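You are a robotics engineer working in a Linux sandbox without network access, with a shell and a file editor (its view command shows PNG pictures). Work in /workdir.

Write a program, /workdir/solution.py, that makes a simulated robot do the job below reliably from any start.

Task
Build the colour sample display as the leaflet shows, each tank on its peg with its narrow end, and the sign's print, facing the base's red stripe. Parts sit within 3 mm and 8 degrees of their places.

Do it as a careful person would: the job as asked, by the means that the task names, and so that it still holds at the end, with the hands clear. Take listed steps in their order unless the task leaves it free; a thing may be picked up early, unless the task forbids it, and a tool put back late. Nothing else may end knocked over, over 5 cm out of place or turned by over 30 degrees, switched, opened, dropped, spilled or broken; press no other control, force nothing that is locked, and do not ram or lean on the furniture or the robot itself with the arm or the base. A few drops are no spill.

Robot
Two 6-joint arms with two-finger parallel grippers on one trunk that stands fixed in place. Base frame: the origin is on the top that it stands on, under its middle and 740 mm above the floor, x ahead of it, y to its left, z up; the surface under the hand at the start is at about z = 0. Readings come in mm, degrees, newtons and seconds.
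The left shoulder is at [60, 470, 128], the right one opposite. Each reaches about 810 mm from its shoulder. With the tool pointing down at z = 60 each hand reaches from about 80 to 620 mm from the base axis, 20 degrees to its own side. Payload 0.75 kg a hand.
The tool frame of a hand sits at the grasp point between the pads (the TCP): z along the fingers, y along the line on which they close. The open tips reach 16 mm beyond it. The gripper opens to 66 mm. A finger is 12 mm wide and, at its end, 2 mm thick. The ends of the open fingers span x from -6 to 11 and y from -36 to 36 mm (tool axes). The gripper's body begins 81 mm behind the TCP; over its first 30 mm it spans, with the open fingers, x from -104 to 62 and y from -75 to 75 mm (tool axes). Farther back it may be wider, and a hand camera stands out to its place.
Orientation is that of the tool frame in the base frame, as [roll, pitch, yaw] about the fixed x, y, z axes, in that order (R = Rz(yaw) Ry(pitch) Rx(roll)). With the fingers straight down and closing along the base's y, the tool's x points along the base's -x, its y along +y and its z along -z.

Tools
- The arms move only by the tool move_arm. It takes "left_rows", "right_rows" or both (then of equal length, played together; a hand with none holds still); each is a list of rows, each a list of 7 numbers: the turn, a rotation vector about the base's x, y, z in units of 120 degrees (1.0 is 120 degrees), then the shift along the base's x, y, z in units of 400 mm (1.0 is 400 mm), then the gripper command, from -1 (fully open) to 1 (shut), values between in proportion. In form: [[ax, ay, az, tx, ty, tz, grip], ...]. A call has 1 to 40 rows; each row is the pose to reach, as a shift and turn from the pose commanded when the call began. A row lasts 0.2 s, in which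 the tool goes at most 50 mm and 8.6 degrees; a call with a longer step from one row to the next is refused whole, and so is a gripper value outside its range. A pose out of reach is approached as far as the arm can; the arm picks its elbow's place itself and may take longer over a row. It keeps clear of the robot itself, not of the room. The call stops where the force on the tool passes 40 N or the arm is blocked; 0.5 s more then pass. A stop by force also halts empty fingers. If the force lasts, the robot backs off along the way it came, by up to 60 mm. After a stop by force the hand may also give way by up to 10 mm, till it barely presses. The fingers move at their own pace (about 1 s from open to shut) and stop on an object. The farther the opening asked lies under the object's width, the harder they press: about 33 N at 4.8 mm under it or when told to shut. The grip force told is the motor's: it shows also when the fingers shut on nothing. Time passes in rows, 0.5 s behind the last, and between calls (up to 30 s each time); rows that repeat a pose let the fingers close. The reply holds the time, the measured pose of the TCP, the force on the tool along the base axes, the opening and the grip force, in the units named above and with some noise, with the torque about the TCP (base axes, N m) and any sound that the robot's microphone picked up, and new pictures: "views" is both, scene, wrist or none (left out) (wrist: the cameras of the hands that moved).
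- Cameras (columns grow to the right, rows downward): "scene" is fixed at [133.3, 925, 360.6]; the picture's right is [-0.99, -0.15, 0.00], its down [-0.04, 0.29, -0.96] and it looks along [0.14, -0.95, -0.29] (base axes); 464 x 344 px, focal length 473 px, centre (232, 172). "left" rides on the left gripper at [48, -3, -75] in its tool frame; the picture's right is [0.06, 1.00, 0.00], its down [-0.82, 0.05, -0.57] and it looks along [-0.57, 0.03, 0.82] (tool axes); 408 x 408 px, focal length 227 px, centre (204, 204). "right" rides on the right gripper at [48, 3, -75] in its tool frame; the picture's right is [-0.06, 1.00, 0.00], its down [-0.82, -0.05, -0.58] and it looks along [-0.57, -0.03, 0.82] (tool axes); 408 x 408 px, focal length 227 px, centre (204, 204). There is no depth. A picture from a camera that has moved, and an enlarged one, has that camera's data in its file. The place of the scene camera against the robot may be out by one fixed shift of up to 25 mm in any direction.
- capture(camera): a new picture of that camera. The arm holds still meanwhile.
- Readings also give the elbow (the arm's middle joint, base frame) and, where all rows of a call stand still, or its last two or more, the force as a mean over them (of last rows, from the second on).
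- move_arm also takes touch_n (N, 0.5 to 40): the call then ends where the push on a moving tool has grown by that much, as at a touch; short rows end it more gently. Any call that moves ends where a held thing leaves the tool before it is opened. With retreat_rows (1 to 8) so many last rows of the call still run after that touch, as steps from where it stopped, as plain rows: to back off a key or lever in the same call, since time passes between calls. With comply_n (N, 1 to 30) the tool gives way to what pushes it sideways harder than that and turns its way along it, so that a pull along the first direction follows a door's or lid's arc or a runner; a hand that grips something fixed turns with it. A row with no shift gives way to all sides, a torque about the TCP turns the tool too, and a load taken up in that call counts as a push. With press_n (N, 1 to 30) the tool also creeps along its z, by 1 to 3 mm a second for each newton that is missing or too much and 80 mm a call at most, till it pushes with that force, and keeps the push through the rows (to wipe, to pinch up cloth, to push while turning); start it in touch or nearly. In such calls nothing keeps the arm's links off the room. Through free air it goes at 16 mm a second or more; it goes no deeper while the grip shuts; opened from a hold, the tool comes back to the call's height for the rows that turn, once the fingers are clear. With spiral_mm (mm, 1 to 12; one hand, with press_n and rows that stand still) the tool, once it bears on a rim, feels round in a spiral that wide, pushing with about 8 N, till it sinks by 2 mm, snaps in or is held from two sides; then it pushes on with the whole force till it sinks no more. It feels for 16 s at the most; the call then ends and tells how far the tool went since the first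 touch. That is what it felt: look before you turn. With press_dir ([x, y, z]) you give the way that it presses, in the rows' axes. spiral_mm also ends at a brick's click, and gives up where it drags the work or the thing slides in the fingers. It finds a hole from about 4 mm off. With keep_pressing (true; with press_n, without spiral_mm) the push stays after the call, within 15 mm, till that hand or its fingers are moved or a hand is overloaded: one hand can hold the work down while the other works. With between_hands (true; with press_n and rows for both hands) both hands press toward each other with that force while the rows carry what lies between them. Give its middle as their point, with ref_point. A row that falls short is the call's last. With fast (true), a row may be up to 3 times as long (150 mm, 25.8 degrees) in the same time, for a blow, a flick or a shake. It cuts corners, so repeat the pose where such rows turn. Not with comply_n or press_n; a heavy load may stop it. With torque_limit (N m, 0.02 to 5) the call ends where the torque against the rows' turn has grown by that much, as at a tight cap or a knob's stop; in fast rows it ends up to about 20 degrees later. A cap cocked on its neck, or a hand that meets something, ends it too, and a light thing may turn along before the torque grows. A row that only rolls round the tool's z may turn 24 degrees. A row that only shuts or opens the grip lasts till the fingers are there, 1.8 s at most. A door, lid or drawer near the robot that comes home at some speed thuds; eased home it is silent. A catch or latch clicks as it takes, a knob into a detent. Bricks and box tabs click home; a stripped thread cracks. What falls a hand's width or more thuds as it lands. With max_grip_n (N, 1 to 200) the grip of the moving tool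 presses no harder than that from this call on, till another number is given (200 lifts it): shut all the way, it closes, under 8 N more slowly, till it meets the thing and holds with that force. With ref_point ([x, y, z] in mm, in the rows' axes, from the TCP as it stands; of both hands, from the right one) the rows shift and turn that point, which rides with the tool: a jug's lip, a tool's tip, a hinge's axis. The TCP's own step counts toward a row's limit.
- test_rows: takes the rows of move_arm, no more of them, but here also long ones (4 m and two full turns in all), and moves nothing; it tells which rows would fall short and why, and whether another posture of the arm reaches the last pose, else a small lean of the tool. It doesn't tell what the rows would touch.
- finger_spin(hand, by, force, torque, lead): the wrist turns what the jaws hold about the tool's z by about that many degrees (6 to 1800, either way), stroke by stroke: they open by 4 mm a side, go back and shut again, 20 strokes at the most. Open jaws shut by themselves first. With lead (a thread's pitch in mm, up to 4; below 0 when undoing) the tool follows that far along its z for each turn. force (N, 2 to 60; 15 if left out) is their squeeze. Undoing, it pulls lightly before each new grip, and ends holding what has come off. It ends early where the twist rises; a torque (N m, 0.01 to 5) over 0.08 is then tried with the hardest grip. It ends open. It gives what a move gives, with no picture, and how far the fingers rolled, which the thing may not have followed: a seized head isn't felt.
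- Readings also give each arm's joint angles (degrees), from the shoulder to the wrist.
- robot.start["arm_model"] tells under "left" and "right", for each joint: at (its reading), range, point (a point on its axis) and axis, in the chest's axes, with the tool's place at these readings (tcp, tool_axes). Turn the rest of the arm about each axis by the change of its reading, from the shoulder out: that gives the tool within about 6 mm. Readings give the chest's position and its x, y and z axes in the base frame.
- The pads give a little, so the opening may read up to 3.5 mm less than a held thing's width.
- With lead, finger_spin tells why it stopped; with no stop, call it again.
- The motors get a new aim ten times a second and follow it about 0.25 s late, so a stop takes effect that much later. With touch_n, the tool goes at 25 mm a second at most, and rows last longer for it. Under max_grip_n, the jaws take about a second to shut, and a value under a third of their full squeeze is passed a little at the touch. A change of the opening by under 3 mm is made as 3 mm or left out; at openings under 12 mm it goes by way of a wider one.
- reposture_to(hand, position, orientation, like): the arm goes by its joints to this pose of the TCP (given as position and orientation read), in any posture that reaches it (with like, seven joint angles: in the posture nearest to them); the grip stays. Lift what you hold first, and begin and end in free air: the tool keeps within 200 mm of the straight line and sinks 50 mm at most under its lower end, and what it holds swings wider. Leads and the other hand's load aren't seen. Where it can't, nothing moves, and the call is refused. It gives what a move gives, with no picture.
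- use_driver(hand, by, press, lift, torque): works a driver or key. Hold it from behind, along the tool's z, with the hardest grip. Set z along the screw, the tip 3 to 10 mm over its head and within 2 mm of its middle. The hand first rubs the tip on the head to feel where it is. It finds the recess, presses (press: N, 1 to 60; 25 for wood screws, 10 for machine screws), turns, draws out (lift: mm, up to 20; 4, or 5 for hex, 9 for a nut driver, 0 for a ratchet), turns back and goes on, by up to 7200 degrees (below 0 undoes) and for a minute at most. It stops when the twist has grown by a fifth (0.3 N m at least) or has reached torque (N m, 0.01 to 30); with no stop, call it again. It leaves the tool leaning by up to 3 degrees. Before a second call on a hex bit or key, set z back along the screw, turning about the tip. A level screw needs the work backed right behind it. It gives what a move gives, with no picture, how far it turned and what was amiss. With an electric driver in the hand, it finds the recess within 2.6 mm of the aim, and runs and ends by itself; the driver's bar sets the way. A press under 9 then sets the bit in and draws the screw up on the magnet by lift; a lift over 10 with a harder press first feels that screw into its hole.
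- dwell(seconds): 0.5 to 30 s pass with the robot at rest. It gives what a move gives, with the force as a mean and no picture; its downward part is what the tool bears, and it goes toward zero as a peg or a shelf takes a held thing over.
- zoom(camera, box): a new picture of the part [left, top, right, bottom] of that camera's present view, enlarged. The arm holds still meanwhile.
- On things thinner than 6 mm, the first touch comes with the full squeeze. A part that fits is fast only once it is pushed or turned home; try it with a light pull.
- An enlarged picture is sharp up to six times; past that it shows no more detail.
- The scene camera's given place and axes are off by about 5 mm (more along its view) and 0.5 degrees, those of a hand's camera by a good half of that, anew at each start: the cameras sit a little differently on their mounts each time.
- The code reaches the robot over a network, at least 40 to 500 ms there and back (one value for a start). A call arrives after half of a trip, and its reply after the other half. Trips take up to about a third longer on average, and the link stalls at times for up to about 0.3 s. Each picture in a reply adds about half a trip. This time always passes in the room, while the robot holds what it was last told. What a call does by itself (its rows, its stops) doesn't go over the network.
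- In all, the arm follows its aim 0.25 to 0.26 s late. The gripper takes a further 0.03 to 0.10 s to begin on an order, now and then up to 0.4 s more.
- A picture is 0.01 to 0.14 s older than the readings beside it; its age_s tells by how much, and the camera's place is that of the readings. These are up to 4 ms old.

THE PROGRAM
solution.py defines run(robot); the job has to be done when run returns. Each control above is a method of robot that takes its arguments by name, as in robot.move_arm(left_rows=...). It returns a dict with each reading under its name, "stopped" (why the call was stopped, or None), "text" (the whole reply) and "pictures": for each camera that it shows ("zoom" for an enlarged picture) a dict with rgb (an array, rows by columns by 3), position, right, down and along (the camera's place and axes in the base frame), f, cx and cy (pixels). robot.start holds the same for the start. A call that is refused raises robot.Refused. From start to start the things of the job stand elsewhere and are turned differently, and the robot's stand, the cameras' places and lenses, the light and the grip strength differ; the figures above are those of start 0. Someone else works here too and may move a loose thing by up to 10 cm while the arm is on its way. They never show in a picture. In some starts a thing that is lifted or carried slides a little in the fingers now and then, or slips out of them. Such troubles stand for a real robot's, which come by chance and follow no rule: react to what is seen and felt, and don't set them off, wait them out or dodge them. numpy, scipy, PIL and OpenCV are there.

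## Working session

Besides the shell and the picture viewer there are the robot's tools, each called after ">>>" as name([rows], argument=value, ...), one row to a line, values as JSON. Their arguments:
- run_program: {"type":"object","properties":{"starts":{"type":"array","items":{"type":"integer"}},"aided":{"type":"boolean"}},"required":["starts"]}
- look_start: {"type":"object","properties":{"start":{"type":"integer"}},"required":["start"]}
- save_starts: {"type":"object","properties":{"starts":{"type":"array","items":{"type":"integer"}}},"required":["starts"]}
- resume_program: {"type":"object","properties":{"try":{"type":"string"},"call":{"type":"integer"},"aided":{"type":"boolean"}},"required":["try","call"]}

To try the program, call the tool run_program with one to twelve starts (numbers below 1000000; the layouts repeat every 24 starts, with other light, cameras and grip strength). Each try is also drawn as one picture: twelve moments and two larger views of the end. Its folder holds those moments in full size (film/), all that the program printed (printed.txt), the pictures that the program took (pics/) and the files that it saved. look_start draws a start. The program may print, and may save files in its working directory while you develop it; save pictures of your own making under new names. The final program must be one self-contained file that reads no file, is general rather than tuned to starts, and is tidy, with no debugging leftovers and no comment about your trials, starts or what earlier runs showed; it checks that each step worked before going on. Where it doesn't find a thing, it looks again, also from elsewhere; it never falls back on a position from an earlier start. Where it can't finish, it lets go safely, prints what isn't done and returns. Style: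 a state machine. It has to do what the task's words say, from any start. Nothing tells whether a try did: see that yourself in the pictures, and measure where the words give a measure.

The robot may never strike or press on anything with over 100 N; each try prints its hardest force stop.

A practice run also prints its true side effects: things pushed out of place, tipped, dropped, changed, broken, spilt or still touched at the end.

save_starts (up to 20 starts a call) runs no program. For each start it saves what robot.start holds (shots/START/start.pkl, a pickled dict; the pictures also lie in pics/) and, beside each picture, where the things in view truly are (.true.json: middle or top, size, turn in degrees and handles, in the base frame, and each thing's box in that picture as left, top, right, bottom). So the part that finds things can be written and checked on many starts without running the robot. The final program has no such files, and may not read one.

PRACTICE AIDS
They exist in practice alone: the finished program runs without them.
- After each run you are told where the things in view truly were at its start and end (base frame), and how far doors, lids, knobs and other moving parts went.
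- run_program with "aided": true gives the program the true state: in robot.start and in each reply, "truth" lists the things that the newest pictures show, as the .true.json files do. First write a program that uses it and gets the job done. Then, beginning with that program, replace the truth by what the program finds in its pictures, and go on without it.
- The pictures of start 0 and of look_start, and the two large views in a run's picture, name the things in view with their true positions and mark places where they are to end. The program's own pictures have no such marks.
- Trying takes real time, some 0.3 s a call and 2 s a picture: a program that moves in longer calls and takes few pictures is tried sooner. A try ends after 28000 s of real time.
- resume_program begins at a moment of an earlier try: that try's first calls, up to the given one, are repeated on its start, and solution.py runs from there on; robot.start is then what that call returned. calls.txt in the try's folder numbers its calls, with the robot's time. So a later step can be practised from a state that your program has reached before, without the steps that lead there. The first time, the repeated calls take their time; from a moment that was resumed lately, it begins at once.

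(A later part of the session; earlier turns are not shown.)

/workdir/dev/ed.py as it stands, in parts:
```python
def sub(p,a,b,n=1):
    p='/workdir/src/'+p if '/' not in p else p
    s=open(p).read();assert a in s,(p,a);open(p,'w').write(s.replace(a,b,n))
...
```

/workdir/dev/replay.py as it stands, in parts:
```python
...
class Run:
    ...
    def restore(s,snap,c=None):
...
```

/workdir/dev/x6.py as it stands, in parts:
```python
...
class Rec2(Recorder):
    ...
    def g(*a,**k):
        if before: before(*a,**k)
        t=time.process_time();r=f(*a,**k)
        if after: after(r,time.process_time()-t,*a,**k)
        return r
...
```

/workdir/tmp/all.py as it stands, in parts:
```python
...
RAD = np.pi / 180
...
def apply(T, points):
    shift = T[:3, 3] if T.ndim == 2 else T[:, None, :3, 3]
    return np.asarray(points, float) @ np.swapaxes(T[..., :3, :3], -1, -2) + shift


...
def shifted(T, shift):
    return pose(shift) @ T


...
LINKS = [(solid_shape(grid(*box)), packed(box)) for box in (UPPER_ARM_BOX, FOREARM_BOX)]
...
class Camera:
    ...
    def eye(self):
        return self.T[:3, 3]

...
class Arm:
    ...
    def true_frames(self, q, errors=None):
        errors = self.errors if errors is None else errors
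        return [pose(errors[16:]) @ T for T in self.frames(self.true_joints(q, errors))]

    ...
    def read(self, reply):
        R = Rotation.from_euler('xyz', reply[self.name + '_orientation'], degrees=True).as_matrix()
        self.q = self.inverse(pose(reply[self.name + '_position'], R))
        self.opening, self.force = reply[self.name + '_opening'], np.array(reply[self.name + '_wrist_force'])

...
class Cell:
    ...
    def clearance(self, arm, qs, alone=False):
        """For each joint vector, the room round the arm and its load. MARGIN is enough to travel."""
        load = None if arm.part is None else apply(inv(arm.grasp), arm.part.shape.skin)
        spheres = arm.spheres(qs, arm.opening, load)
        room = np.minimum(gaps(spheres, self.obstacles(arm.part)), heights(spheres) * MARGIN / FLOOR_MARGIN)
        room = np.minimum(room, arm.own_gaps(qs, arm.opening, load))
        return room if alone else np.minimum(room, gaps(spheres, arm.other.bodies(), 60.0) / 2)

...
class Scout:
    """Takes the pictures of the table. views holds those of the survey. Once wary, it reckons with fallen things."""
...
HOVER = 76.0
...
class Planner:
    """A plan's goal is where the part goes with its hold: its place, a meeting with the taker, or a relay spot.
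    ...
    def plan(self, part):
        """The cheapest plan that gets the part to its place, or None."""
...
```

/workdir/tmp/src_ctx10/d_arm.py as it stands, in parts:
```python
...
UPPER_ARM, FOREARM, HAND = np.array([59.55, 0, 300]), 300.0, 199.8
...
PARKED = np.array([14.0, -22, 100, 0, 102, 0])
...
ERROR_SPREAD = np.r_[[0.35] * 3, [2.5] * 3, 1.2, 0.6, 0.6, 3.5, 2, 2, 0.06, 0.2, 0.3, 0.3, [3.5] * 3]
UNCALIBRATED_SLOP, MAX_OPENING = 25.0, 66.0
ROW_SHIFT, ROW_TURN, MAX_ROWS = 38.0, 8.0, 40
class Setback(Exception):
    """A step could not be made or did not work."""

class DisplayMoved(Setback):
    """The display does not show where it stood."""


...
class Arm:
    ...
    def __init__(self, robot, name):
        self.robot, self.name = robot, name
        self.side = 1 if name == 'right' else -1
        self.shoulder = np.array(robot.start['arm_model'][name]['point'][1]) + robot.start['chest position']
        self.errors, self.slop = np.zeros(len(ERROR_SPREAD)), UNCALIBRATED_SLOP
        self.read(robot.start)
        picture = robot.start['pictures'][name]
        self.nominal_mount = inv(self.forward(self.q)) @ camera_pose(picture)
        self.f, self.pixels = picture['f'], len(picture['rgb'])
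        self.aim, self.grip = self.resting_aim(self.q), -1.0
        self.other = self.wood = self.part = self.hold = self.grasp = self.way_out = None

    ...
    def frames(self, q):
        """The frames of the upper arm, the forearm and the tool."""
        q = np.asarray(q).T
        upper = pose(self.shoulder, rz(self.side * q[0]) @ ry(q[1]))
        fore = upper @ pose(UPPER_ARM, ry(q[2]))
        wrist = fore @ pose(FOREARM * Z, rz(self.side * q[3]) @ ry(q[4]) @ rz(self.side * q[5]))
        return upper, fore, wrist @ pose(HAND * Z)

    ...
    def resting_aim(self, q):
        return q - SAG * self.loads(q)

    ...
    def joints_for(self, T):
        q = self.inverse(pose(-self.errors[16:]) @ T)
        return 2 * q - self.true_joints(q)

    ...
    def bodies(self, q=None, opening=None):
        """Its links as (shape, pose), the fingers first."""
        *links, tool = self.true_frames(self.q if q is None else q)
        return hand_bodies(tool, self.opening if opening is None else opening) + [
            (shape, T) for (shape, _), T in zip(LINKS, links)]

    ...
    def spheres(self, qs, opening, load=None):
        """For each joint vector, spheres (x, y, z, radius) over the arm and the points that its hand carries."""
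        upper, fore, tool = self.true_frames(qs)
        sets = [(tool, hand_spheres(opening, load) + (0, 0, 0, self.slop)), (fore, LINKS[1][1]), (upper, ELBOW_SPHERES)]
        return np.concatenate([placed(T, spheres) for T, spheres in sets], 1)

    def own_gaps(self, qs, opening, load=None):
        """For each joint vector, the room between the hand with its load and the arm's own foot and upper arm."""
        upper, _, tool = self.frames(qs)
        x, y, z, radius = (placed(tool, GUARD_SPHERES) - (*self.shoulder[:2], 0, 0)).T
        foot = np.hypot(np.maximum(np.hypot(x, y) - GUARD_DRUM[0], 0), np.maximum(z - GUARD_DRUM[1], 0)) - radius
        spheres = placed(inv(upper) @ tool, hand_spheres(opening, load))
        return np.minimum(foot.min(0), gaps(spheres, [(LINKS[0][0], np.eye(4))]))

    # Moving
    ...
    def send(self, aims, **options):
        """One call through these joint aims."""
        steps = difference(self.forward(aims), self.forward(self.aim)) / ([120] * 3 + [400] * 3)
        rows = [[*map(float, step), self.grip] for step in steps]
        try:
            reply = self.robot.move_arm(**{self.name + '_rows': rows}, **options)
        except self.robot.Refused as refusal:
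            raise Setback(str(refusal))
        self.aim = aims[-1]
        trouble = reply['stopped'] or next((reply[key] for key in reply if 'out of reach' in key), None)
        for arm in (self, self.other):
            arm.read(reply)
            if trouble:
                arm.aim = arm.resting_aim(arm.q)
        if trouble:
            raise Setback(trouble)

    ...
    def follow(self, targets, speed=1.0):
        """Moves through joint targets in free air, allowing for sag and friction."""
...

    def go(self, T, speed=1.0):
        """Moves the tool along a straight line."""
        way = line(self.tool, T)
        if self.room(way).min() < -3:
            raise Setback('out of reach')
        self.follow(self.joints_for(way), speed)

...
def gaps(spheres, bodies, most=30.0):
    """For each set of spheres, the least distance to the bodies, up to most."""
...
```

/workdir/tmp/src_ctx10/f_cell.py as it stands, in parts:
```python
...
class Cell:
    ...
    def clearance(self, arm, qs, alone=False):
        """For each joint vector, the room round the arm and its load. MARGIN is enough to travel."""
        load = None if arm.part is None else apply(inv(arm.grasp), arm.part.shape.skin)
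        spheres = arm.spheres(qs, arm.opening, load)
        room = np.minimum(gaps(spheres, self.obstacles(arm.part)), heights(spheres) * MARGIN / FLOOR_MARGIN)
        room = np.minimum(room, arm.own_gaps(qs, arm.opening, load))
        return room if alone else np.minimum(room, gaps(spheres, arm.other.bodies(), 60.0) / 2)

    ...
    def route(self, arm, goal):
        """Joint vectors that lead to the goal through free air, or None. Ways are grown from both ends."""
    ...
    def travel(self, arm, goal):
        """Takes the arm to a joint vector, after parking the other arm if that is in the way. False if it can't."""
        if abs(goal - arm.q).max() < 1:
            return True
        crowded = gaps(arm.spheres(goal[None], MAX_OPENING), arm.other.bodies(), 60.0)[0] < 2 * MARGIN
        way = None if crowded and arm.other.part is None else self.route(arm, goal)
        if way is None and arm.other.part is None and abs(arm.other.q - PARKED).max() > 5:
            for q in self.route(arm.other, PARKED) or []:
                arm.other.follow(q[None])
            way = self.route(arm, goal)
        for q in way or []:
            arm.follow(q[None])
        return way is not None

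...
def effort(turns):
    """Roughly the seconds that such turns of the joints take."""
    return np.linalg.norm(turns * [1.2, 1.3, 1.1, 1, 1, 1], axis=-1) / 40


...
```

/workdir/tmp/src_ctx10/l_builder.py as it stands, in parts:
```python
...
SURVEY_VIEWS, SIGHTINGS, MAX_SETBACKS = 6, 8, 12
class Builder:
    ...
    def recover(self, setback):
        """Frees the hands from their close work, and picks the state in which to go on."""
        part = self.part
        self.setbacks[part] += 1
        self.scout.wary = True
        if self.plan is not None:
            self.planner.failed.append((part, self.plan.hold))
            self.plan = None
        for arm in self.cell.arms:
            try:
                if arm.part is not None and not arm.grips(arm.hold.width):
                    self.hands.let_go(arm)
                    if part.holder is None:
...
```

```bash
cd /workdir && cat src/h_scout.py
```

```text
# ----------------------------------------------------------------------------------------------
# Scouting: surveying the table, and finding and measuring the things on it
# ----------------------------------------------------------------------------------------------
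SPOTS = grid(np.arange(0, 800, 30), np.arange(-690, 470, 30), [15])
PRINTED_BAND = grid(range(-90, 91, 3), [0], range(38, 62, 3))


class Scout:
    """Takes the pictures of the table. views holds those of the survey. Once wary, it reckons with fallen things."""

    def __init__(self, cell):
        self.cell = cell
        self.views, self.plain, self.looked_last, self.wary = [], None, None, False

    def explore(self, arm, worth):
        """Looks over the spots that are worth most, and marks down those that were seen."""
        def seen(camera):
            ways = SPOTS - camera.eye
            ranges = np.linalg.norm(ways, axis=1)
            return camera.sees(SPOTS, 10) * np.clip(2.4 * -ways[:, 2] / ranges - 1.1, 0, 1) * (ranges < 650)

        cell = self.cell
        arm.set_opening(MAX_OPENING)
        worth *= cell.walls.shape.distances(apply(inv(cell.walls.T), SPOTS)) > -110 * (cell.rack.T is None)
        near = worth * (np.linalg.norm(SPOTS - arm.shoulder, axis=1) < 720) + 1e-9
        qs = cell.viewpoints(arm, cell.rng.choice(SPOTS, 200, p=near / near.sum()), (330, 520), 70)
        view = cell.look_from_best(arm, qs, lambda camera: seen(camera) @ worth)
        if view is not None:
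            worth *= 1 - 0.8 * seen(view) * unhidden(SPOTS + 15 * Z, view.eye, cell.bodies())
        return view

    def survey(self, arm, count):
        """Looks over the arm's own side of the table, and learns how its camera sees the wood."""
        worth = np.clip(1 - arm.side * SPOTS[:, 1] / 120, 0, 1)
        self.views += [view for view in (self.explore(arm, worth) for _ in range(count)) if view is not None]
        arm.wood = wood_tone([view for view in self.views if view.arm is arm] or [self.cell.look(arm)])

    # Calibrating
    def sight_base(self, view):
        """The base's fit in this one view, without any knowledge of its place; None if it doesn't show."""
        fits = []
        for contrast, T in hunt([view], KINDS[BASE], 'black', [], self.cell.rng)[:2]:
            for guess in (T, T @ HALF_TURN):
                stripe = apply(guess, grid(range(-110, 111, 20), range(-95, -60, 4), [0]))
                if contrast > 0.3 and share_of(view, 'red', stripe) > 0.12:
                    fits.append(locate([view], BASE, guess, play(guess, (2.5, 2.5, 4), 9)))
        best = max(fits, key=lambda fit: fit.score, default=None)
        return best if best is not None and best.quality > 0.65 and best.found > 80 else None

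    def first_sighting(self):
        """A calibration begun from the survey's sights of the base; None if there are none."""
        fits = {view: fit for view in self.views for fit in [self.sight_base(view)] if fit is not None}
        if not fits:
            return None
        T = max(fits.values(), key=lambda fit: fit.score).T
        calibration = Calibration(self.cell.arms, pose(T[:3, 3] * (1, 1, 0) + BASE_TOP * Z, rz(yaw_of(T))))
        for view, fit in fits.items():
            calibration.add(view, fit)
        calibration.solve()
        return calibration

    def sight_again(self, view, calibration):
        """Looks for the base where the calibration has it, and anywhere else if it doesn't show well there."""
        view.follow_calibration()
        spread = 1.3 * np.linalg.cholesky(calibration.doubt(view.arm, view.q[None])[0]).T
        fits = [locate([view], BASE, calibration.base(), spread)]
        if fits[0].quality < 0.8 and view not in calibration.sightings:
            fits.append(self.sight_base(view))
        for fit in fits:
            if fit is not None and fit.quality > 0.65:
                calibration.add(view, fit)

    def calibrate(self, arm, calibration, count):
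        """Adds sightings from the postures that tell most, till so many agree. False if they won't."""
        def worth(camera):
            covariance = expected_covariance(camera, BASE, base, []) + SIGHTING_NOISE
            whole = camera.sees(apply(base, KINDS[BASE].inside)).mean()
            return whole * np.linalg.slogdet(np.eye(6) + np.linalg.solve(covariance, doubts[bytes(camera.q)]))[1]

        for turn in range(1, 3 * count):
            base = calibration.base()
            qs = self.cell.viewpoints(arm, base[None, :3, 3], (235, 380), 60)
            doubts = dict(zip(map(bytes, qs), calibration.doubt(arm, qs))) if len(qs) else {}
            view = self.cell.look_from_best(arm, qs, worth)
            if view is not None:
                self.sight_again(view, calibration)
                calibration.solve()
            if turn % 4 == 0:
                for view in [view for view in calibration.sightings if view.arm is arm]:
                    self.sight_again(view, calibration)
                calibration.solve()
            if turn >= count and calibration.agreement(arm) >= count:
                return True
        return False

    # What the survey shows
    def measure_walls(self):
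        """Puts the walls where the table's wood ends."""
        def end(ends, lines):
            for reach, points in zip(ends, lines):
                wood = np.concatenate([colour_at(view, 'wood', points) for view in self.views])
                if wood.sum() < 0.5 * len(wood) + 2:
                    break
            return reach

        xs, ys = np.arange(740, 801, 10), np.arange(-585, -700, -10)
        self.cell.walls.T = pose((end(xs, [grid([x], range(-560, -380, 15), [0]) for x in xs]) - 5,
                                  end(ys, [grid(range(200, 700, 30), [y], [0]) for y in ys]) + 5, 0))

    def bare(self, points):
        """Which of these points are over plain wood."""
        size = np.ptp(TABLE, axis=0) // 5
        if self.plain is None:
            squares = grid(*(np.arange(low, high, 5) + 2.5 for low, high in TABLE.T), [0])
            votes = np.zeros(len(squares))
            for view in self.views:
                seen = np.flatnonzero(view.sees(squares) & (unit(view.eye - squares)[:, 2] > 0.65))
                seen = seen[unhidden(squares[seen] + Z, view.eye, self.cell.bodies())]
                u, v = view.project(squares[seen]).round().astype(int).T
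                smooth = view.edge_distances()[1][:, v, u].min(0) > 8
                votes[seen] += np.where(coloured(view, 'wood')[v, u] & smooth, 1, -2)
            self.plain = cv2.erode((votes > 0).reshape(size).astype(np.uint8), np.ones((3, 3), np.uint8))
        i, j = np.moveaxis(np.clip((points[..., :2] - TABLE[0]) // 5, 0, size - 1).astype(int), -1, 0)
        return self.plain[i, j] > 0

    # Finding things
    def identify(self, thing, views, decoys=()):
        """The likeliest pose at which the views show the thing's colour in its shape, or None."""
        cell, kind, fits = self.cell, thing.kind, []
        bodies = cell.bodies(thing)
        finds = hunt(views, kind, thing.colour, cell.known(thing) + list(decoys), cell.rng)
        for contrast, T in finds[:4]:
            if contrast > max(0.15, 0.6 * finds[0][0]) and not any(quality > 0.68 for _, quality, _ in fits):
                clearest = sorted(views, key=lambda view: -clarity(view, kind, T, bodies))[:3]
                for guess in kind.ways_round(T):
                    fit = locate(clearest, kind.shape, guess, kind.spread(guess), bodies, 0.68)
                    fits.append((contrast, fit.quality - sunk(kind, fit.T, bodies), fit.T))
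        fits = [(contrast + quality, T) for contrast, quality, T in fits
                if quality > 0.45 or self.wary and contrast > 0.5]
        return max(fits, key=lambda fit: fit[0], default=(0, None))[1]

    def recognise(self, thing, view, guesses, spread, fallen=False):
        """Whether the view shows the thing at about one of the guesses. If so, its pose is brought up to date."""
        def fits(poses):
            return [locate([view], thing.shape, T, spread(T), bodies, 0.75) for T in poses]

        kind, bodies = thing.kind, self.cell.bodies(thing)
        best = max(fits(guesses), key=lambda fit: fit.score)
        for _ in range(2 * fallen):
            if best.quality > kind.sure or not shows_colour(view, thing, best.T, bodies):
                break
            before, best = best, max([best] + fits(kind.upsets(best.T)), key=kind.merit)
            if best is before:
                break
        least = 0.67 if fallen and thing.shape in (PANEL, SHELF, SIGN) else 0.55
        if best.quality < least or best.found < 20 or not shows_colour(view, thing, best.T, bodies):
            return False
        thing.T = best.T
        return True

    def inspect(self, thing):
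        """A close look at where the thing should be. Returns whether it is there, and the arm that looked."""
        def worth(camera):
            share = (camera.sees(inside) & unhidden(inside, camera.eye, bodies)).mean()
            return share ** 2 / (0.7 + pose_error(camera, thing.shape, T, bodies, apply(T, thing.shape.box)))

        cell, T = self.cell, thing.T
        middle, size = apply(T, thing.shape.middle), norm(thing.shape.box[0] - thing.shape.middle)
        inside, bodies = apply(T, thing.kind.inside), cell.bodies(thing)
        for arm in cell.free_arms(middle):
            arm.set_opening(MAX_OPENING)
            qs = cell.viewpoints(arm, middle[None], (150 + 0.5 * size, 350 + 0.5 * size), 40)
            view = cell.look_from_best(arm, qs, worth, round_about(thing, 25))
            if view is not None:
                self.looked_last = arm
                there = self.recognise(thing, view, thing.kind.ways_round(T), thing.kind.spread, self.wary)
                if there and thing.shape is SIGN:
                    thing.T = print_side_right(view, thing.T)
                return there, arm
        return False, None

    def find(self, thing):
        """Makes sure where the thing is: looks where it was, else round there, else all over the table."""
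        cell, misses, decoys = self.cell, [], {}
        worth = np.ones(len(SPOTS))
        for T in (thing.T, thing.near):
            if T is not None:
                worth += 10 * np.exp(-(np.linalg.norm((SPOTS - T[:3, 3])[:, :2], axis=1) / 170) ** 2)
        for turn in range(20):
            view = None
            if thing.T is not None:
                there, arm = self.inspect(thing)
                if there:
                    return True
                middle = apply(thing.T, thing.shape.middle)
                if any(norm(middle - miss) < 35 for miss in misses):
                    decoys[turn] = Thing('decoy', thing.shape, 'printed', thing.T)
                misses += [middle] * (turn > 0)
                thing.T, view = None, arm and cell.look(arm)
            if view is None:
                spot = cell.rng.choice(SPOTS, p=worth ** 2 / (worth ** 2).sum())
                view = self.explore(cell.free_arms(spot)[0], worth)
            if view is not None:
                thing.T = self.identify(thing, [view], [decoys[since] for since in decoys if since > turn - 7])
        thing.T = None
        return False

    def find_rack(self):
        """Finds the rack by the parts that stand in it."""
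        cell, racked = self.cell, self.cell.racked.items()
        stock = Thing('stock', Group([(part.shape, P) for part, P in racked]), 'teal', cell.rack.T)
        stock.kind = stock_kind(stock.shape)
        for thing in [cell.rack, *cell.racked]:
            thing.T = None
        if stock.T is None:
            stock.T = self.identify(stock, self.views)
        cell.rack.T = stock.T
        if self.find(stock):
            for part, P in racked:
                part.T = stock.T @ P
        cell.rack.T = stock.T
        return stock.T is not None


def round_about(thing, margin):
    shape, T = thing.body
    return apply(T, shape.box + margin * np.sign(shape.box - shape.middle))


def clarity(camera, kind, T, bodies):
    """How much of the shape the camera has in view, and how near and how squarely."""
    points = apply(T, kind.inside)
    way = camera.eye - points.mean(0)
    share = (camera.sees(points) & unhidden(points, camera.eye, bodies)).mean()
    return share ** 2 * way[2] / norm(way) ** 2


def sunk(kind, T, bodies):
    """The share of the shape that would be inside the table or the bodies."""
    points = apply(T, kind.inside)
    return (np.min([points[:, 2]] + [shape.distances(apply(inv(P), points)) for shape, P in bodies], 0) < -2.5).mean()


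def colour_at(view, colour, points):
    """For those of the points that are in view, whether they have this colour."""
    u, v = view.project(points[view.sees(points)]).round().astype(int).T
    return coloured(view, colour)[v, u]


def share_of(view, colour, points):
    marks = colour_at(view, colour, points)
    return marks.sum() / (len(marks) + 1)


def shows_colour(view, thing, T, bodies):
    """Whether the thing's colour is there. The shade of flat parts goes with the angle, and the sign's hue as well."""
    points = apply(T, thing.kind.inside)
    points = points[view.sees(points)]
    marks = unhidden(points, view.eye, bodies)
    if thing.shape in (TANK, PANEL, SHELF):
        marks &= colour_at(view, thing.colour if thing.shape is TANK else 'grey', points)
    return marks.sum() > 0.35 * (len(marks) + 1)


def print_side_right(view, T):
    """The sign's pose T, turned round if the face in view belies where its print is."""
    way = unit(view.eye - T[:3, 3]) @ -T[:3, 1]
    band = colour_at(view, 'teal', apply(T, PRINTED_BAND))
    if abs(way) > 0.3 and len(band) > 150 and (band.mean() > 0.97 if way > 0 else band.mean() < 0.8):
        return T @ HALF_TURN
    return T


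def expected_covariance(camera, shape, T, others):
    """How well a picture from this camera would give the shape's pose."""
    points, normals = outline(camera, shape, T, others, 6)
    J = np.einsum('ni,nij->nj', normals, camera.jacobian(apply(T, points), T[:3, 3]))
    return np.linalg.inv(J.T @ J + 0.01 * np.eye(6))


def pose_error(camera, shape, T, others, points, axes=np.eye(3)):
    """By about how many mm along the axes a picture from this camera would misplace the points, as parts of the shape."""
    J = np.concatenate([np.cross(points[:, None] - T[:3, 3], axes) * RAD, np.tile(axes, (len(points), 1, 1))], 2)
    return np.sqrt(np.einsum('nij,jk,nik', J, expected_covariance(camera, shape, T, others), J) / len(points))
```

```bash
cd /workdir/dev && cat > v1.py <<'E'
from replay import *
np.set_printoptions(precision=0,suppress=True,linewidth=200)
R=Run('23_135')
st=[s for s in R.states if s[2]==530][-1];c=R.restore(st[3]);a=c.right
for n in range(529,549):
    name,k,r=R.calls[n]
    a.read(r)
    up=a.true_frames(a.q)[0]
    print(n,name,len(k.get('right_rows',[])),'q',a.q,'raw',np.array(r['right_joint angles']),'elbow',np.array(r['right_elbow']),'tcp',np.array(r['right_position']),'F',np.array(r['right_wrist_force']),'clear',c.clearance(a,a.q[None]),str(r['stopped'])[:60])
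print(c.walls.T[:3,3])
print(R.calls[532][2]['text'][:1500])
E
python3 v1.py
```

```text
529 move_arm 4 q [-10.   2. 126.   5.  53. -31.] raw [-10.   2.   0. 126.   5.  53. -31.] elbow [ 130. -482.  426.] tcp [ 358. -507.   39.] F [-1.  0. -4.] clear [7.] None
530 move_arm 5 q [-10.  -4. 121.   5.  64. -31.] raw [-10.  -4.   0. 121.   5.  64. -31.] elbow [  98. -477.  431.] tcp [ 359. -506.   95.] F [-1.  0. -5.] clear [27.] None
531 move_arm 17 q [-177.  -34.   64.  167.  137.  -44.] raw [  3. -41.   0.  64.  -9.  84. -34.] elbow [ -90. -477.  394.] tcp [ 219. -493.  610.] F [ 1. -2. -7.] clear [30.] None
532 move_arm 40 q [-143.  -20.   56.  143.  129.  -35.] raw [ 37. -47.   0.  56. -28.  90. -10.] elbow [ -83. -579.  376.] tcp [ 150. -519.  642.] F [ 0. -2.  7.] clear [4.] stopped in row 6 (right hand): the arm was blocked (upper ar
533 move_arm 7 q [-142.  -20.   55.  139.  129.  -34.] raw [ 38. -46.   0.  56. -30.  92.  -7.] elbow [ -78. -579.  378.] tcp [ 154. -524.  640.] F [ 0. -0. 12.] clear [1.] stopped in row 3 (right hand): the arm was blocked (upper ar
534 move_arm 8 q [-142.  -20.   55.  133.  127.  -36.] raw [ 38. -46.   0.  56. -36.  93.  -5.] elbow [ -78. -579.  378.] tcp [ 156. -543.  640.] F [-10.  12.   1.] clear [-10.] stopped in row 4 (right hand): the force on the tool passed 
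535 move_arm 8 q [-141.  -20.   55.  130.  128.  -33.] raw [ 39. -46.   0.  55. -37.  95.  -0.] elbow [ -74. -579.  380.] tcp [ 160. -544.  633.] F [1. 1. 3.] clear [-9.] stopped in row 3 (right hand): the arm was blocked (upper ar
536 move_arm 8 q [-141.  -21.   55.  128.  128.  -34.] raw [ 39. -46.   0.  55. -39.  95.   0.] elbow [ -74. -579.  380.] tcp [ 160. -549.  632.] F [ 1. -0. -9.] clear [-12.] stopped in row 3 (right hand): the arm was blocked (upper ar
537 move_arm 8 q [-141.  -21.   55.  126.  127.  -33.] raw [ 39. -45.   0.  55. -40.  96.   1.] elbow [ -73. -579.  381.] tcp [ 162. -553.  632.] F [-0.  1. -1.] clear [-13.] stopped in row 3 (right hand): the arm was blocked (upper ar
538 move_arm 9 q [-140.  -21.   55.  124.  126.  -33.] raw [ 40. -45.   0.  55. -42.  96.   2.] elbow [ -72. -579.  381.] tcp [ 162. -559.  631.] F [-2.  3. -1.] clear [-16.] stopped in row 3 (right hand): the arm was blocked (upper ar
539 move_arm 10 q [-140.  -21.   55.  121.  126.  -33.] raw [ 40. -45.   0.  55. -44.  98.   4.] elbow [ -68. -579.  383.] tcp [ 166. -561.  626.] F [ 2. -2.  3.] clear [-15.] stopped in row 3 (right hand): the arm was blocked (upper ar
540 move_arm 9 q [-139.  -22.   55.  119.  125.  -30.] raw [ 41. -44.   0.  55. -47.  98.   8.] elbow [ -67. -580.  384.] tcp [ 167. -567.  626.] F [-11.  13.  -3.] clear [-18.] stopped in row 4 (right hand): the force on the tool passed 
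541 move_arm 9 q [-139.  -21.   55.  118.  126.  -29.] raw [ 41. -44.   0.  55. -47.  99.   9.] elbow [ -66. -579.  384.] tcp [ 166. -568.  623.] F [ 2.  0. -2.] clear [-19.] stopped in row 3 (right hand): the arm was blocked (upper ar
542 move_arm 10 q [-138.  -22.   55.  117.  125.  -29.] raw [ 42. -43.   0.  55. -47.  99.   9.] elbow [ -60. -580.  387.] tcp [ 174. -562.  623.] F [ 2. -1.  9.] clear [-13.] stopped in row 3 (right hand): the arm was blocked (upper ar
543 move_arm 9 q [-137.  -22.   54.  114.  125.  -30.] raw [ 43. -43.   0.  55. -49. 101.  10.] elbow [ -59. -580.  387.] tcp [ 173. -568.  620.] F [ 2.  0. -4.] clear [-17.] stopped in row 4 (right hand): the force on the tool passed 
544 move_arm 17 q [-137.  -22.   54.  114.  125.  -29.] raw [ 43. -43.   0.  55. -49. 101.  10.] elbow [ -56. -580.  389.] tcp [ 176. -565.  619.] F [ 1.  1. -8.] clear [-14.] stopped in row 3 (right hand): the arm was blocked (upper ar
545 move_arm 11 q [-134.  -24.   55.  114.  125.  -30.] raw [ 46. -41.   0.  55. -50. 101.  10.] elbow [ -47. -581.  392.] tcp [ 189. -552.  619.] F [-2.  3. -2.] clear [-3.] stopped in row 4 (right hand): the arm was blocked; the comm
546 move_arm 10 q [-132.  -25.   55.  113.  125.  -30.] raw [ 48. -40.   0.  55. -50. 101.  11.] elbow [ -40. -581.  395.] tcp [ 196. -545.  617.] F [4. 1. 7.] clear [2.] stopped in row 3 (right hand): the arm was blocked (upper ar
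547 move_arm 10 q [-130.  -26.   55.  112.  125.  -30.] raw [ 50. -40.   0.  55. -51. 102.  11.] elbow [ -34. -582.  397.] tcp [ 202. -538.  616.] F [ 3. -0.  8.] clear [8.] stopped in row 3 (right hand): the arm was blocked (upper ar
548 move_arm 0 q [-131.  -26.   55.  112.  125.  -30.] raw [ 50. -40.   0.  55. -51. 102.  11.] elbow [ -35. -582.  396.] tcp [ 202. -539.  616.] F [2. 0. 8.] clear [7.] None
[ 785. -630.    0.]
time: 1120.6
left_position: [391.6, 71.3, 186.4]
left_orientation: [165.0, 48.8, 34.5]
left_wrist_force: [-2.0, 1.0, -0.8]
left_torque: [0.01, -0.06, 0.1]
left_opening: 66.0
left_grip_force: 0.1
left_joint angles: [33.0, 31.0, 0.0, 66.8, 50.5, 87.3, -110.7]
left_elbow: [233.0, 358.0, 353.9]
right_position: [149.5, -519.3, 642.5]
right_orientation: [-121.4, 73.6, -111.4]
right_wrist_force: [0.1, -1.6, 6.9]
right_torque: [-0.04, 0.09, -0.06]
right_opening: 28.1
right_grip_force: 24.1
right_joint angles: [37.1, -47.2, 0.0, 56.3, -27.8, 90.5, -9.9]
right_elbow: [-83.0, -579.1, 376.0]
right joints allow a turn about the tool's z of: [180.0, -160.0]
the right upper arm leant on something, up to 109 N
chest position: [0.1, -0.2, 127.9]
chest axes: [[1.0, 0.0, 0.0], [0.0, 1.0, 0.0], [0.0, 0.0, 1.0]]
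hardest press of base, trunk or arm so far: 107 N
stops so far: 1
stopped in row 6 (right hand): the arm was blocked (upper arm on something outside); the commanded pose is now the measured one
```

```bash
cd /workdir/dev && cat > v2.py <<'E'
from replay import *
import glob
np.set_printoptions(precision=0,suppress=True,linewidth=200)
for d in sorted(sum((glob.glob(f'/workdir/runs/{int(k):03d}_start*') for k in sys.argv[1:]),[])):
    run=d.split('/')[-1];R=Run(f"{int(run[:3])}_{run.split('start')[1]}")
    out=[]
    for side in('left','right'):
        Q=np.array([r[side+'_joint angles'] for n,k,r in R.calls[1:] if side+'_joint angles' in r])
        ahead=59.55*np.cos(Q[:,1]*RAD)+300*np.sin(Q[:,1]*RAD)+300*np.sin((Q[:,1]+Q[:,3])*RAD)
        E=np.array([r[side+'_elbow'] for n,k,r in R.calls[1:] if side+'_joint angles' in r])
        out.append(f'{side} ahead {np.sort(ahead)[:3]} q1min {Q[:,1].min():.0f} q2 {abs(Q[:,2]).max():.1f} elbow x {E[:,0].min():.0f} |y| {abs(E[:,1]).max():.0f}')
    t=[l for n,k,r in R.calls[1:] for l in r.get('text','').splitlines() if 'leant' in l or 'hardest' in l]
    print(run,*out,set(t) if t else '')
E
python3 v2.py 20 21 23 2>&1 | cut -c1-260
```

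```text
020_start100 left ahead [197. 218. 230.] q1min -31 q2 0.0 elbow x -6 |y| 547 right ahead [151. 152. 177.] q1min -35 q2 0.0 elbow x -56 |y| 518 
020_start101 left ahead [172. 180. 185.] q1min -33 q2 0.0 elbow x -38 |y| 522 right ahead [208. 208. 208.] q1min -23 q2 0.0 elbow x 1 |y| 495 
020_start102 left ahead [197. 202. 203.] q1min -29 q2 0.0 elbow x -10 |y| 563 right ahead [210. 234. 235.] q1min -22 q2 0.0 elbow x 3 |y| 484 
020_start103 left ahead [172. 177. 179.] q1min -34 q2 0.0 elbow x 2 |y| 586 right ahead [231. 232. 233.] q1min -23 q2 0.0 elbow x 1 |y| 485 
020_start104 left ahead [174. 186. 186.] q1min -32 q2 0.0 elbow x -29 |y| 531 right ahead [232. 232. 232.] q1min -23 q2 0.0 elbow x 1 |y| 486 
020_start105 left ahead [142. 191. 191.] q1min -34 q2 0.0 elbow x -42 |y| 545 right ahead [232. 233. 233.] q1min -23 q2 0.0 elbow x 1 |y| 485 
020_start106 left ahead [154. 190. 222.] q1min -40 q2 0.0 elbow x -43 |y| 616 right ahead [154. 155. 232.] q1min -33 q2 0.0 elbow x -47 |y| 511 
020_start107 left ahead [215. 216. 217.] q1min -27 q2 0.0 elbow x 1 |y| 551 right ahead [196. 198. 213.] q1min -24 q2 0.0 elbow x -2 |y| 515 
020_start108 left ahead [189. 195. 203.] q1min -31 q2 0.0 elbow x -44 |y| 553 right ahead [200. 209. 215.] q1min -23 q2 0.0 elbow x -2 |y| 520 
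020_start109 left ahead [160. 165. 207.] q1min -34 q2 0.0 elbow x -44 |y| 584 right ahead [229. 232. 232.] q1min -22 q2 0.0 elbow x 2 |y| 484 
020_start110 left ahead [218. 223. 232.] q1min -23 q2 0.0 elbow x 1 |y| 514 right ahead [191. 191. 191.] q1min -26 q2 0.0 elbow x -3 |y| 520 
020_start111 left ahead [177. 178. 194.] q1min -32 q2 0.0 elbow x -49 |y| 552 right ahead [157. 157. 157.] q1min -34 q2 0.0 elbow x -48 |y| 496 
021_start112 left ahead [166. 173. 189.] q1min -35 q2 0.0 elbow x -28 |y| 573 right ahead [233. 233. 233.] q1min -22 q2 0.0 elbow x 2 |y| 491 
021_start113 left ahead [119. 192. 209.] q1min -35 q2 0.0 elbow x -16 |y| 583 right ahead [230. 230. 231.] q1min -22 q2 0.0 elbow x 2 |y| 485 
021_start114 left ahead [182. 223. 223.] q1min -25 q2 0.0 elbow x 1 |y| 542 right ahead [234. 234. 234.] q1min -22 q2 0.0 elbow x 2 |y| 510 
021_start115 left ahead [170. 213. 213.] q1min -29 q2 0.0 elbow x -14 |y| 552 right ahead [171. 171. 171.] q1min -31 q2 0.0 elbow x -10 |y| 546 
021_start116 left ahead [134. 184. 184.] q1min -32 q2 0.0 elbow x -4 |y| 566 right ahead [183. 184. 219.] q1min -26 q2 0.0 elbow x 1 |y| 521 
021_start117 left ahead [157. 158. 159.] q1min -38 q2 0.0 elbow x -76 |y| 547 right ahead [198. 200. 200.] q1min -27 q2 0.0 elbow x -19 |y| 502 
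021_start118 left ahead [181. 191. 197.] q1min -32 q2 0.0 elbow x -47 |y| 571 right ahead [176. 217. 218.] q1min -31 q2 0.0 elbow x -44 |y| 491 
021_start119 left ahead [144. 164. 165.] q1min -31 q2 0.0 elbow x -5 |y| 550 right ahead [187. 188. 192.] q1min -31 q2 0.0 elbow x -44 |y| 531 
021_start120 left ahead [159. 167. 170.] q1min -38 q2 0.0 elbow x -76 |y| 589 right ahead [188. 210. 214.] q1min -30 q2 0.0 elbow x -39 |y| 489 
021_start121 left ahead [159. 159. 160.] q1min -34 q2 0.0 elbow x -45 |y| 573 right ahead [232. 232. 232.] q1min -23 q2 0.0 elbow x 1 |y| 485 
021_start122 left ahead [190. 204. 204.] q1min -26 q2 0.0 elbow x -1 |y| 534 right ahead [206. 208. 210.] q1min -24 q2 0.0 elbow x 3 |y| 533 
021_start123 left ahead [175. 198. 211.] q1min -35 q2 0.0 elbow x -32 |y| 552 right ahead [221. 233. 233.] q1min -23 q2 0.0 elbow x 1 |y| 484 
023_start124 left ahead [155. 157. 169.] q1min -37 q2 0.0 elbow x -54 |y| 600 right ahead [231. 231. 233.] q1min -22 q2 0.0 elbow x 2 |y| 496 
023_start125 left ahead [171. 199. 201.] q1min -32 q2 0.0 elbow x -6 |y| 572 right ahead [203. 226. 226.] q1min -27 q2 0.0 elbow x -20 |y| 496 
023_start126 left ahead [194. 195. 198.] q1min -31 q2 0.0 elbow x -33 |y| 572 right ahead [175. 177. 231.] q1min -25 q2 0.0 elbow x -10 |y| 487 
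023_start127 left ahead [148. 177. 196.] q1min -35 q2 0.0 elbow x -7 |y| 594 right ahead [203. 231. 231.] q1min -23 q2 0.0 elbow x -0 |y| 485 
023_start128 left ahead [166. 166. 191.] q1min -35 q2 0.0 elbow x -44 |y| 539 right ahead [199. 233. 233.] q1min -28 q2 0.0 elbow x -28 |y| 492 
023_start129 left ahead [155. 184. 184.] q1min -32 q2 0.0 elbow x -41 |y| 555 right ahead [206. 219. 232.] q1min -23 q2 0.0 elbow x 0 |y| 488 
023_start130 left ahead [167. 207. 231.] q1min -36 q2 0.0 elbow x -56 |y| 513 right ahead [201. 234. 234.] q1min -22 q2 0.0 elbow x 3 |y| 513 
023_start131 left ahead [149. 151. 177.] q1min -36 q2 0.0 elbow x -54 |y| 597 right ahead [215. 215. 216.] q1min -23 q2 0.0 elbow x 1 |y| 509 
023_start132 left ahead [177. 180. 182.] q1min -34 q2 0.0 elbow x -36 |y| 584 right ahead [214. 215. 216.] q1min -23 q2 0.0 elbow x 2 |y| 524 
023_start133 left ahead [150. 152. 153.] q1min -39 q2 0.0 elbow x -31 |y| 613 right ahead [235. 235. 235.] q1min -22 q2 0.0 elbow x 3 |y| 484 
023_start134 left ahead [131. 165. 187.] q1min -33 q2 0.0 elbow x -49 |y| 565 right ahead [189. 191. 191.] q1min -27 q2 0.0 elbow x -4 |y| 521 
023_start135 left ahead [132. 163. 163.] q1min -35 q2 0.0 elbow x -23 |y| 563 right ahead [-132. -129. -129.] q1min -47 q2 0.0 elbow x -90 |y| 582 {'stops so far: 13, the hardest at 40 N', 'stops so far: 5, the hardest at 40 N', 'the right upper arm leant on s
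```

```bash
cd /workdir/dev && for s in 127 129 131; do echo == $s; grep -B3 -A6 SETBACK ../runs/023_start$s/trace.txt | cut -c1-200; done | head -150
```

```text
== 127
[336 580s]  recognise black tank True [ 231.4 -400.6    0.1] y105.4 t0.3 d [-0.1  0.   0.1 -0.1  0.1 -0. ] q [0.88] 0.1s
[340 584s]   settle 3 steps, off 0.3 F 2.3
[341 586s]   closed 28.1
[342 588s] !!! SETBACK stopped in row 4 (right hand): the held thing left the tool; the commanded pose is now the measured one openings [44.9, 0.0]
[345 592s] == find_part black tank
[348 596s]  recognise black tank True [ 226.2 -400.8    0.3] y102.0 t0.5 d [ 0.2 -0.  -3.4 -5.2 -0.2  0.2] q [0.91, 0.54] 1.3s
[348 596s]  plan ('9.6', 'right', 'D', 29.5, array([0. , 8. , 8.6]), 'lean 20', 'goal [302.9  14.9  93.7]') 0.4s
[348 596s] == pick black tank
[351 600s]  recognise black tank True [ 226.3 -400.9    0.3] y102.6 t0.5 d [-0.  -0.   0.6  0.1 -0.2  0. ] q [0.87] 0.1s
[354 604s]   settle 2 steps, off 0.5 F 3.5
== 129
[288 625s]  recognise purple tank True [ 440.4 -446.1    0. ] y99.4 t0.0 d [ 0.   0.1  0.3 -0.5  1.   0. ] q [0.77] 0.1s
[291 631s]   settle 2 steps, off 1.2 F 2.5
[292 632s]   closed 27.9
[294 636s] !!! SETBACK stopped in row 5 (right hand): the held thing left the tool; the commanded pose is now the measured one openings [66.0, 0.0]
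[296 639s] == find_part purple tank
[299 643s]  recognise purple tank False [ 440.4 -446.1    0. ] y99.4 t0.0 d [0. 0. 0. 0. 0. 0.] q [0.0, 0.01] 1.8s
[300 643s]  identify purple tank [ 509.  -358.9    0. ] y7.8 t0.2 3.8s
[302 653s]  recognise purple tank True [ 512.1 -354.2   19.7] y-151.1 t124.3 d [146.4  37.6 -78.2   3.1   4.7  19.7] q [0.5, 0.48, 0.5, 0.6, 0.47, 0.58, 0.48, 0.52, 0.45, 0.48, 0.54, 0.6, 0.55, 0.91, 
[302 653s]  plan ('14.5', 'right', 'R40', 52, array([-6.,  0.,  7.]), 'lean 90', 'goal [ 194.  -326.9    9.1]') 2.7s
[302 653s] == pick purple tank
[304 677s]  recognise purple tank True [ 513.2 -354.3   19.8] y-147.0 t124.0 d [-2.2 -0.8 -0.3  1.1 -0.2  0.1] q [0.81] 0.6s
[308 684s]   settle 3 steps, off 0.8 F 1.3
[309 686s] !!! SETBACK the fingers did not shut on the part openings [66.0, 0.0]
[311 690s] == find_part purple tank
[314 695s]  recognise purple tank False [ 513.2 -354.3   19.8] y-147.0 t124.0 d [0. 0. 0. 0. 0. 0.] q [0.09, 0.17] 2.5s
[315 695s]  identify purple tank [ 546.  -329.4    0.1] y69.9 t0.2 3.8s
[317 705s]  recognise purple tank True [ 546.  -336.6   19.3] y88.9 t123.9 d [-116.5   43.7   11.     0.    -7.2   19.2] q [0.43, 0.55, 0.57, 0.59, 0.45, 0.5, 0.54, 0.49, 0.53, 0.4, 0.49, 0.89, 0.55, 
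[317 705s]  plan ('20.5', 'right', 'R40', 52, array([-6.6,  0. ,  7. ]), 'lean 97', 'goal [ 155.3 -271.4    9.1]') 2.9s
[317 705s] == pick purple tank
[319 728s]  recognise purple tank True [ 546.1 -337.2   19.5] y87.0 t123.9 d [-0.3 -1.   0.1  0.1 -0.6  0.2] q [0.85] 0.1s
[322 734s]   settle 2 steps, off 1.5 F 0.9
[323 736s] !!! SETBACK the fingers did not shut on the part openings [66.0, 0.0]
[325 739s] == find_part purple tank
[328 746s]  recognise purple tank False [ 546.1 -337.2   19.5] y87.0 t123.9 d [0. 0. 0. 0. 0. 0.] q [0.23, 0.17] 2.1s
[329 746s]  identify purple tank [ 537.6 -356.2   -0. ] y-55.7 t0.3 4.8s
[332 760s]  recognise purple tank True [ 528.4 -352.    14.8] y-38.1 t97.7 d [79.9 56.4 13.3 -9.2  4.3 14.8] q [0.52, 0.42, 0.51, 0.54, 0.78, 0.53, 0.6, 0.58, 0.6, 0.38, 0.53, 0.38, 0.51, 0.38, 0.37, 
[332 760s]  plan ('22.0', 'right', 'R0', 52, array([-7.3,  0. ,  7. ]), 'lean 56', 'goal [ 397.2 -348.3    0. ]') 2.0s
[332 760s] == pick purple tank
--
[340 802s]   closed 50.2
[342 805s]  plan ('13.0', 'right', 'R0', 52, array([-8.3, -0.2,  7.9]), 'lean 56', 'goal [ 375.5 -410.8    0. ]') 1.0s
[342 805s] == relay purple tank
[346 814s] !!! SETBACK the part has shifted too far for this hold openings [66.0, 50.2]
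[347 816s]  plan ('5.7', 'right', 'R10', 52, array([-8.3, -0.2,  7.2]), 'lean 60', 'goal [ 231.7 -339.2    2.5]') 1.4s
[347 816s] == relay purple tank
[356 837s]   press 5 steps [0.3 1.1 0. ] 1.8 F [ 2.6 -2.8 11.3]
[359 841s] == find_part purple tank
[361 844s]  recognise purple tank True [ 230.8 -337.2    0.1] y136.8 t0.1 d [-0.1 -0.  -8.9  1.   0.9  0.1] q [0.74, 0.48, 0.74, 0.53, 0.56, 0.53, 0.61, 0.51, 0.61, 0.48, 0.46, 0.69, 0.49, 0.5, 0.54, 
[361 844s]  plan ('10.8', 'right', 'R0', 29.5, array([0. , 8. , 8.6]), 'lean 20', 'goal [ 366.4 -391.5    0. ]') 1.6s
--
[480 1153s]  recognise white tank True [ 490.6 -109.8    0.1] y33.8 t0.2 d [ 0.   0.1  0.1  0.8 -0.4  0. ] q [0.82] 0.1s
[484 1160s]   settle 3 steps, off 2.3 F 1.1
[485 1161s]   closed 27.9
[487 1165s] !!! SETBACK stopped in row 4 (right hand): the held thing left the tool; the commanded pose is now the measured one openings [45.0, 0.0]
[489 1168s] == find_part white tank
[492 1172s]  recognise white tank False [ 490.6 -109.8    0.1] y33.8 t0.2 d [0. 0. 0. 0. 0. 0.] q [0.06, 0.06] 1.2s
[493 1172s]  identify white tank [ 528.3 -139.4    0.1] y-147.4 t0.4 4.3s
[495 1182s]  recognise white tank True [ 536.3 -133.1   17.9] y-144.0 t106.8 d [ 62.5 -86.2   2.3   8.    6.3  17.8] q [0.48, 0.42, 0.49, 0.48, 0.91, 0.45, 0.91, 0.45, 0.45, 0.41, 0.55, 0.4, 0.57, 0.4
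[495 1182s]  plan ('11.0', 'right', 'R30', 52, array([-1.7,  0. ,  7. ]), 'lean 69', 'goal [ 444.6 -472.2    7.1]') 2.5s
[495 1182s] == pick white tank
== 131
[414 772s] == pick orange tank
[417 780s]  recognise orange tank True [ 234.2 -279.    -0.4] y138.8 t0.6 d [-0.   0.  -0.   0.6  1.   0. ] q [0.88] 0.5s
[420 784s]   settle 2 steps, off 0.8 F 4.0
[421 786s] !!! SETBACK the fingers did not shut on the part openings [44.1, 0.0]
[423 789s] == find_part orange tank
[426 793s]  recognise orange tank False [ 234.2 -279.    -0.4] y138.8 t0.6 d [0. 0. 0. 0. 0. 0.] q [0.04, 0.01] 1.5s
[427 793s]  identify orange tank [ 252.4 -342.5    0.1] y-75.2 t0.1 2.3s
[429 801s]  recognise orange tank True [ 253.7 -347.4   -0. ] y138.3 t0.1 d [   0.2    0.1 -146.6    1.3   -5.    -0.1] q [0.56, 0.58, 0.62, 0.59, 0.7, 0.67, 0.52, 0.54, 0.68, 0.56, 0.61, 0.54, 0.49, 
[429 801s]  plan ('7.3', 'right', 'D', 29.5, array([0., 8., 7.]), 'lean 0', 'goal [262.7 -22.1  55.9]') 0.4s
[429 801s] == pick orange tank
--
[470 893s]   closed 28.1
[472 896s]  plan ('2.9', 'right', 'D', 29.5, array([-0. ,  6.9,  5.3]), 'lean 0', 'goal [248.9  30.3  55.9]') 0.1s
[472 896s] == seat yellow tank
[473 899s] !!! SETBACK stopped in row 7 (right hand): the held thing left the tool; the commanded pose is now the measured one openings [44.1, 0.0]
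[475 901s] == find_part yellow tank
[478 905s]  recognise yellow tank False [ 509.6 -316.7    0.4] y-1.3 t1.2 d [0. 0. 0. 0. 0. 0.] q [0.01, 0.01] 1.7s
[479 905s]  identify yellow tank None 0.0s
[481 910s]  identify yellow tank [ 494.5 -448.6   -0. ] y27.8 t0.3 0.7s
[483 915s]  recognise yellow tank True [ 493.1 -450.1    0. ] y22.6 t0.5 d [-0.2 -0.1 -5.2 -1.4 -1.5  0. ] q [0.85, 0.5, 0.83, 0.64, 0.64, 0.66, 0.68, 0.64, 0.68, 0.49, 0.53, 0.47, 0.49, 0.46, 0.43, 0
[483 915s]  plan ('5.5', 'right', 'D', 29.5, array([-0. ,  8. ,  7.9]), 'lean 10', 'goal [248.9  30.3  55.9]') 0.3s
--
[523 1000s]  plan ('9.9', 'right', 'D', 29.5, array([0. , 8.7, 6.3]), 'lean 10', 'goal [234.9  82.8  55.9]') 0.1s
[523 1000s] == seat green tank
[525 1004s]   gauge a0.82/420/1.7 q 0.80/99 slid [ 0.7 -0.9  3.5  0.3  0.7 -0.9] rel [-1.  -0.9  3.7  3.4 -1.5 77.8] true  0.7s
[525 1004s] !!! SETBACK the part has shifted too far for this hold openings [44.1, 28.1]
[526 1007s]  plan ('23.2', 'right', 'R0', 29.5, array([-0. ,  9.1,  7.4]), 'lean 9', 'goal [ 420.2 -452.2    0. ]') 0.9s
[526 1007s] == relay green tank
[535 1021s]   press 6 steps [ 1.2 -0.3  0. ] -0.9 F [ 1.   1.5 12.6]
[538 1025s] == find_part green tank
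[541 1029s]  recognise green tank True [ 422.4 -452.8    0.1] y-6.1 t0.1 d [ 0.1  0.   4.9  2.2 -0.6  0.1] q [0.84, 0.51, 0.84, 0.67, 0.64, 0.62, 0.67, 0.63, 0.69, 0.52, 0.66, 0.62, 0.54, 0.47, 0.54, 
[541 1029s]  plan ('13.1', 'right', 'R0', 29.5, array([0. , 8. , 9.5]), 'lean 40', 'goal [342.1 111.    0. ]') 1.6s
```

```bash
cd /workdir && cat dev/ed.py && cat > dev/e1.py <<'E'
from ed import *
sub('d_arm.py','''        """For each joint vector, the room between the hand with its load and the arm's own foot and upper arm."""
        upper, _, tool = self.frames(qs)
''','''        """For each joint vector, the room between the hand with its load and the arm's own foot and upper arm.

        The wrist also has to stay well ahead of the waist's axis, where the arm's posture would be ambiguous.
        """
        upper, _, tool = self.frames(qs)
        ahead = ((apply(tool, [-HAND * Z])[:, 0] - self.shoulder) * np.cross(upper[:, :3, 1], Z)).sum(1)
''')
sub('d_arm.py','''        return np.minimum(foot.min(0), gaps(spheres, [(LINKS[0][0], np.eye(4))]))''',
'''        return np.min([foot.min(0), gaps(spheres, [(LINKS[0][0], np.eye(4))]), ahead - WRIST_AHEAD], 0)''')
sub('d_arm.py','UNCALIBRATED_SLOP, MAX_OPENING = 25.0, 66.0','UNCALIBRATED_SLOP, MAX_OPENING, WRIST_AHEAD = 25.0, 66.0, 85.0')
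sub('d_arm.py','''class DisplayMoved(Setback):''','''class Bump(Setback):
    """The arm has met something."""


class DisplayMoved(Setback):''')
sub('d_arm.py','''        if trouble:
            raise Setback(trouble)
''','''        if trouble:
            raise (Bump if any(word in str(trouble) for word in ('blocked', 'force')) else Setback)(trouble)
''')
sub('d_arm.py','''        self.aim, self.grip = self.resting_aim(self.q), -1.0
''','''        self.aim, self.grip, self.bumps = self.resting_aim(self.q), -1.0, []
''')
sub('d_arm.py','''    def go(self, T, speed=1.0):''','''    def drive(self, route):
        """Follows a route from stop to stop. If the arm meets something, it notes the posture and goes back."""
        for q in route:
            last_stop = self.q
            try:
                self.follow(q[None])
            except Bump:
                self.bumps.append(self.q)
                self.follow(last_stop[None], 0.5)
                raise

    def go(self, T, speed=1.0):''')
sub('f_cell.py','''        room = np.minimum(room, arm.own_gaps(qs, arm.opening, load))
''','''        room = np.min([room, arm.own_gaps(qs, arm.opening, load)] + [40 * effort(qs - q) for q in arm.bumps], 0)
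''')
sub('f_cell.py','''            for q in self.route(arm.other, PARKED) or []:
                arm.other.follow(q[None])
            way = self.route(arm, goal)
        for q in way or []:
            arm.follow(q[None])
        return way is not None''','''            arm.other.drive(self.route(arm.other, PARKED) or [])
            way = self.route(arm, goal)
        arm.drive(way or [])
        return way is not None''')
sub('l_builder.py','''        part = self.part
        self.setbacks[part] += 1
        self.scout.wary = True''','''        part = self.part
        self.setbacks[part] += MAX_SETBACKS // 3 if isinstance(setback, Bump) else 1
        self.scout.wary = True''')
E
python3 -c "import sys;sys.path.insert(0,'dev');exec(open('dev/e1.py').read())"; python3 dev/build.py dev/x6.py; cd dev; cat > v3.py <<'E'
from replay import *
import time
np.set_printoptions(precision=0,suppress=True,linewidth=200)
R=Run('23_135')
st=[s for s in R.states if s[2]==530 and s[1]=='relay'][-1];c=R.restore(st[3]);a=c.right;part=R.part
print(c.clearance(a,np.array([[3,-40,64,-9,84,-34.],PARKED])))
sc=Scout(c);sc.plain=R.plain;pl=Planner(c,sc)
for seed in range(6):
    c.rng=np.random.default_rng(seed);p=pl.plan(part);g=a.joints_for(shifted(p.goal@a.grasp,HOVER*Z));t=time.time()
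    print(p.goal[:3,3],g,c.clearance(a,g[None]),gaps(a.spheres(g[None],66),a.other.bodies(),60.),c.route(a,g),f'{time.time()-t:.1f}')
print(c.left.q)
E
python3 v3.py
```

```text
def sub(p,a,b,n=1):
    p='/workdir/src/'+p if '/' not in p else p
    s=open(p).read();assert a in s,(p,a);open(p,'w').write(s.replace(a,b,n))
def between(p,a,b,new):
    p='/workdir/src/'+p if '/' not in p else p
    s=open(p).read();i=s.index(a);j=len(s) if b is None else s.index(b,i);open(p,'w').write(s[:i]+new+s[j:])
[-110.   30.]
[132.  55.   0.] [80. 37. 61.  6. 84. 42.] [12.] [60.] [array([35.,  2., 91.,  5., 88.,  5.]), array([80., 36., 55.,  6., 90., 42.]), array([80., 37., 61.,  6., 84., 42.])] 1.1
[148.  61.   0.] [ 78.  39.  56.   6.  86. -60.] [20.] [60.] [array([ 78.,  40.,  42.,   6., 100., -60.]), array([ 78.,  39.,  56.,   6.,  86., -60.])] 0.9
[128.  88.   0.] [81. 47. 42.  6. 92. 87.] [4.] [60.] [array([ 36.,  -3.,  81.,   5., 103.,  28.]), array([81., 47., 42.,  6., 92., 87.])] 1.5
[142.  86.   0.] [ 80.  48.  40.   6.  93. 115.] [14.] [60.] [array([35.,  8., 81.,  5., 93., 42.]), array([ 75.,  32.,  59.,   6.,  90., 110.]), array([ 80.,  48.,  40.,   6.,  93., 115.])] 1.8
[150.  90.   0.] [79. 47. 41.  6. 92. 16.] [21.] [60.] [array([ 72.,   2.,  27., -10., 120.,   6.]), array([79., 47., 41.,  6., 92., 16.])] 2.2
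[123.  98.   0.] [81. 49. 38.  6. 94.  1.] [5.] [60.] [array([ 36., -19.,  80.,   6., 120., -15.]), array([81., 49., 38.,  6., 94.,  1.])] 1.8
[  33.   31.   67.   50.   87. -111.]
```

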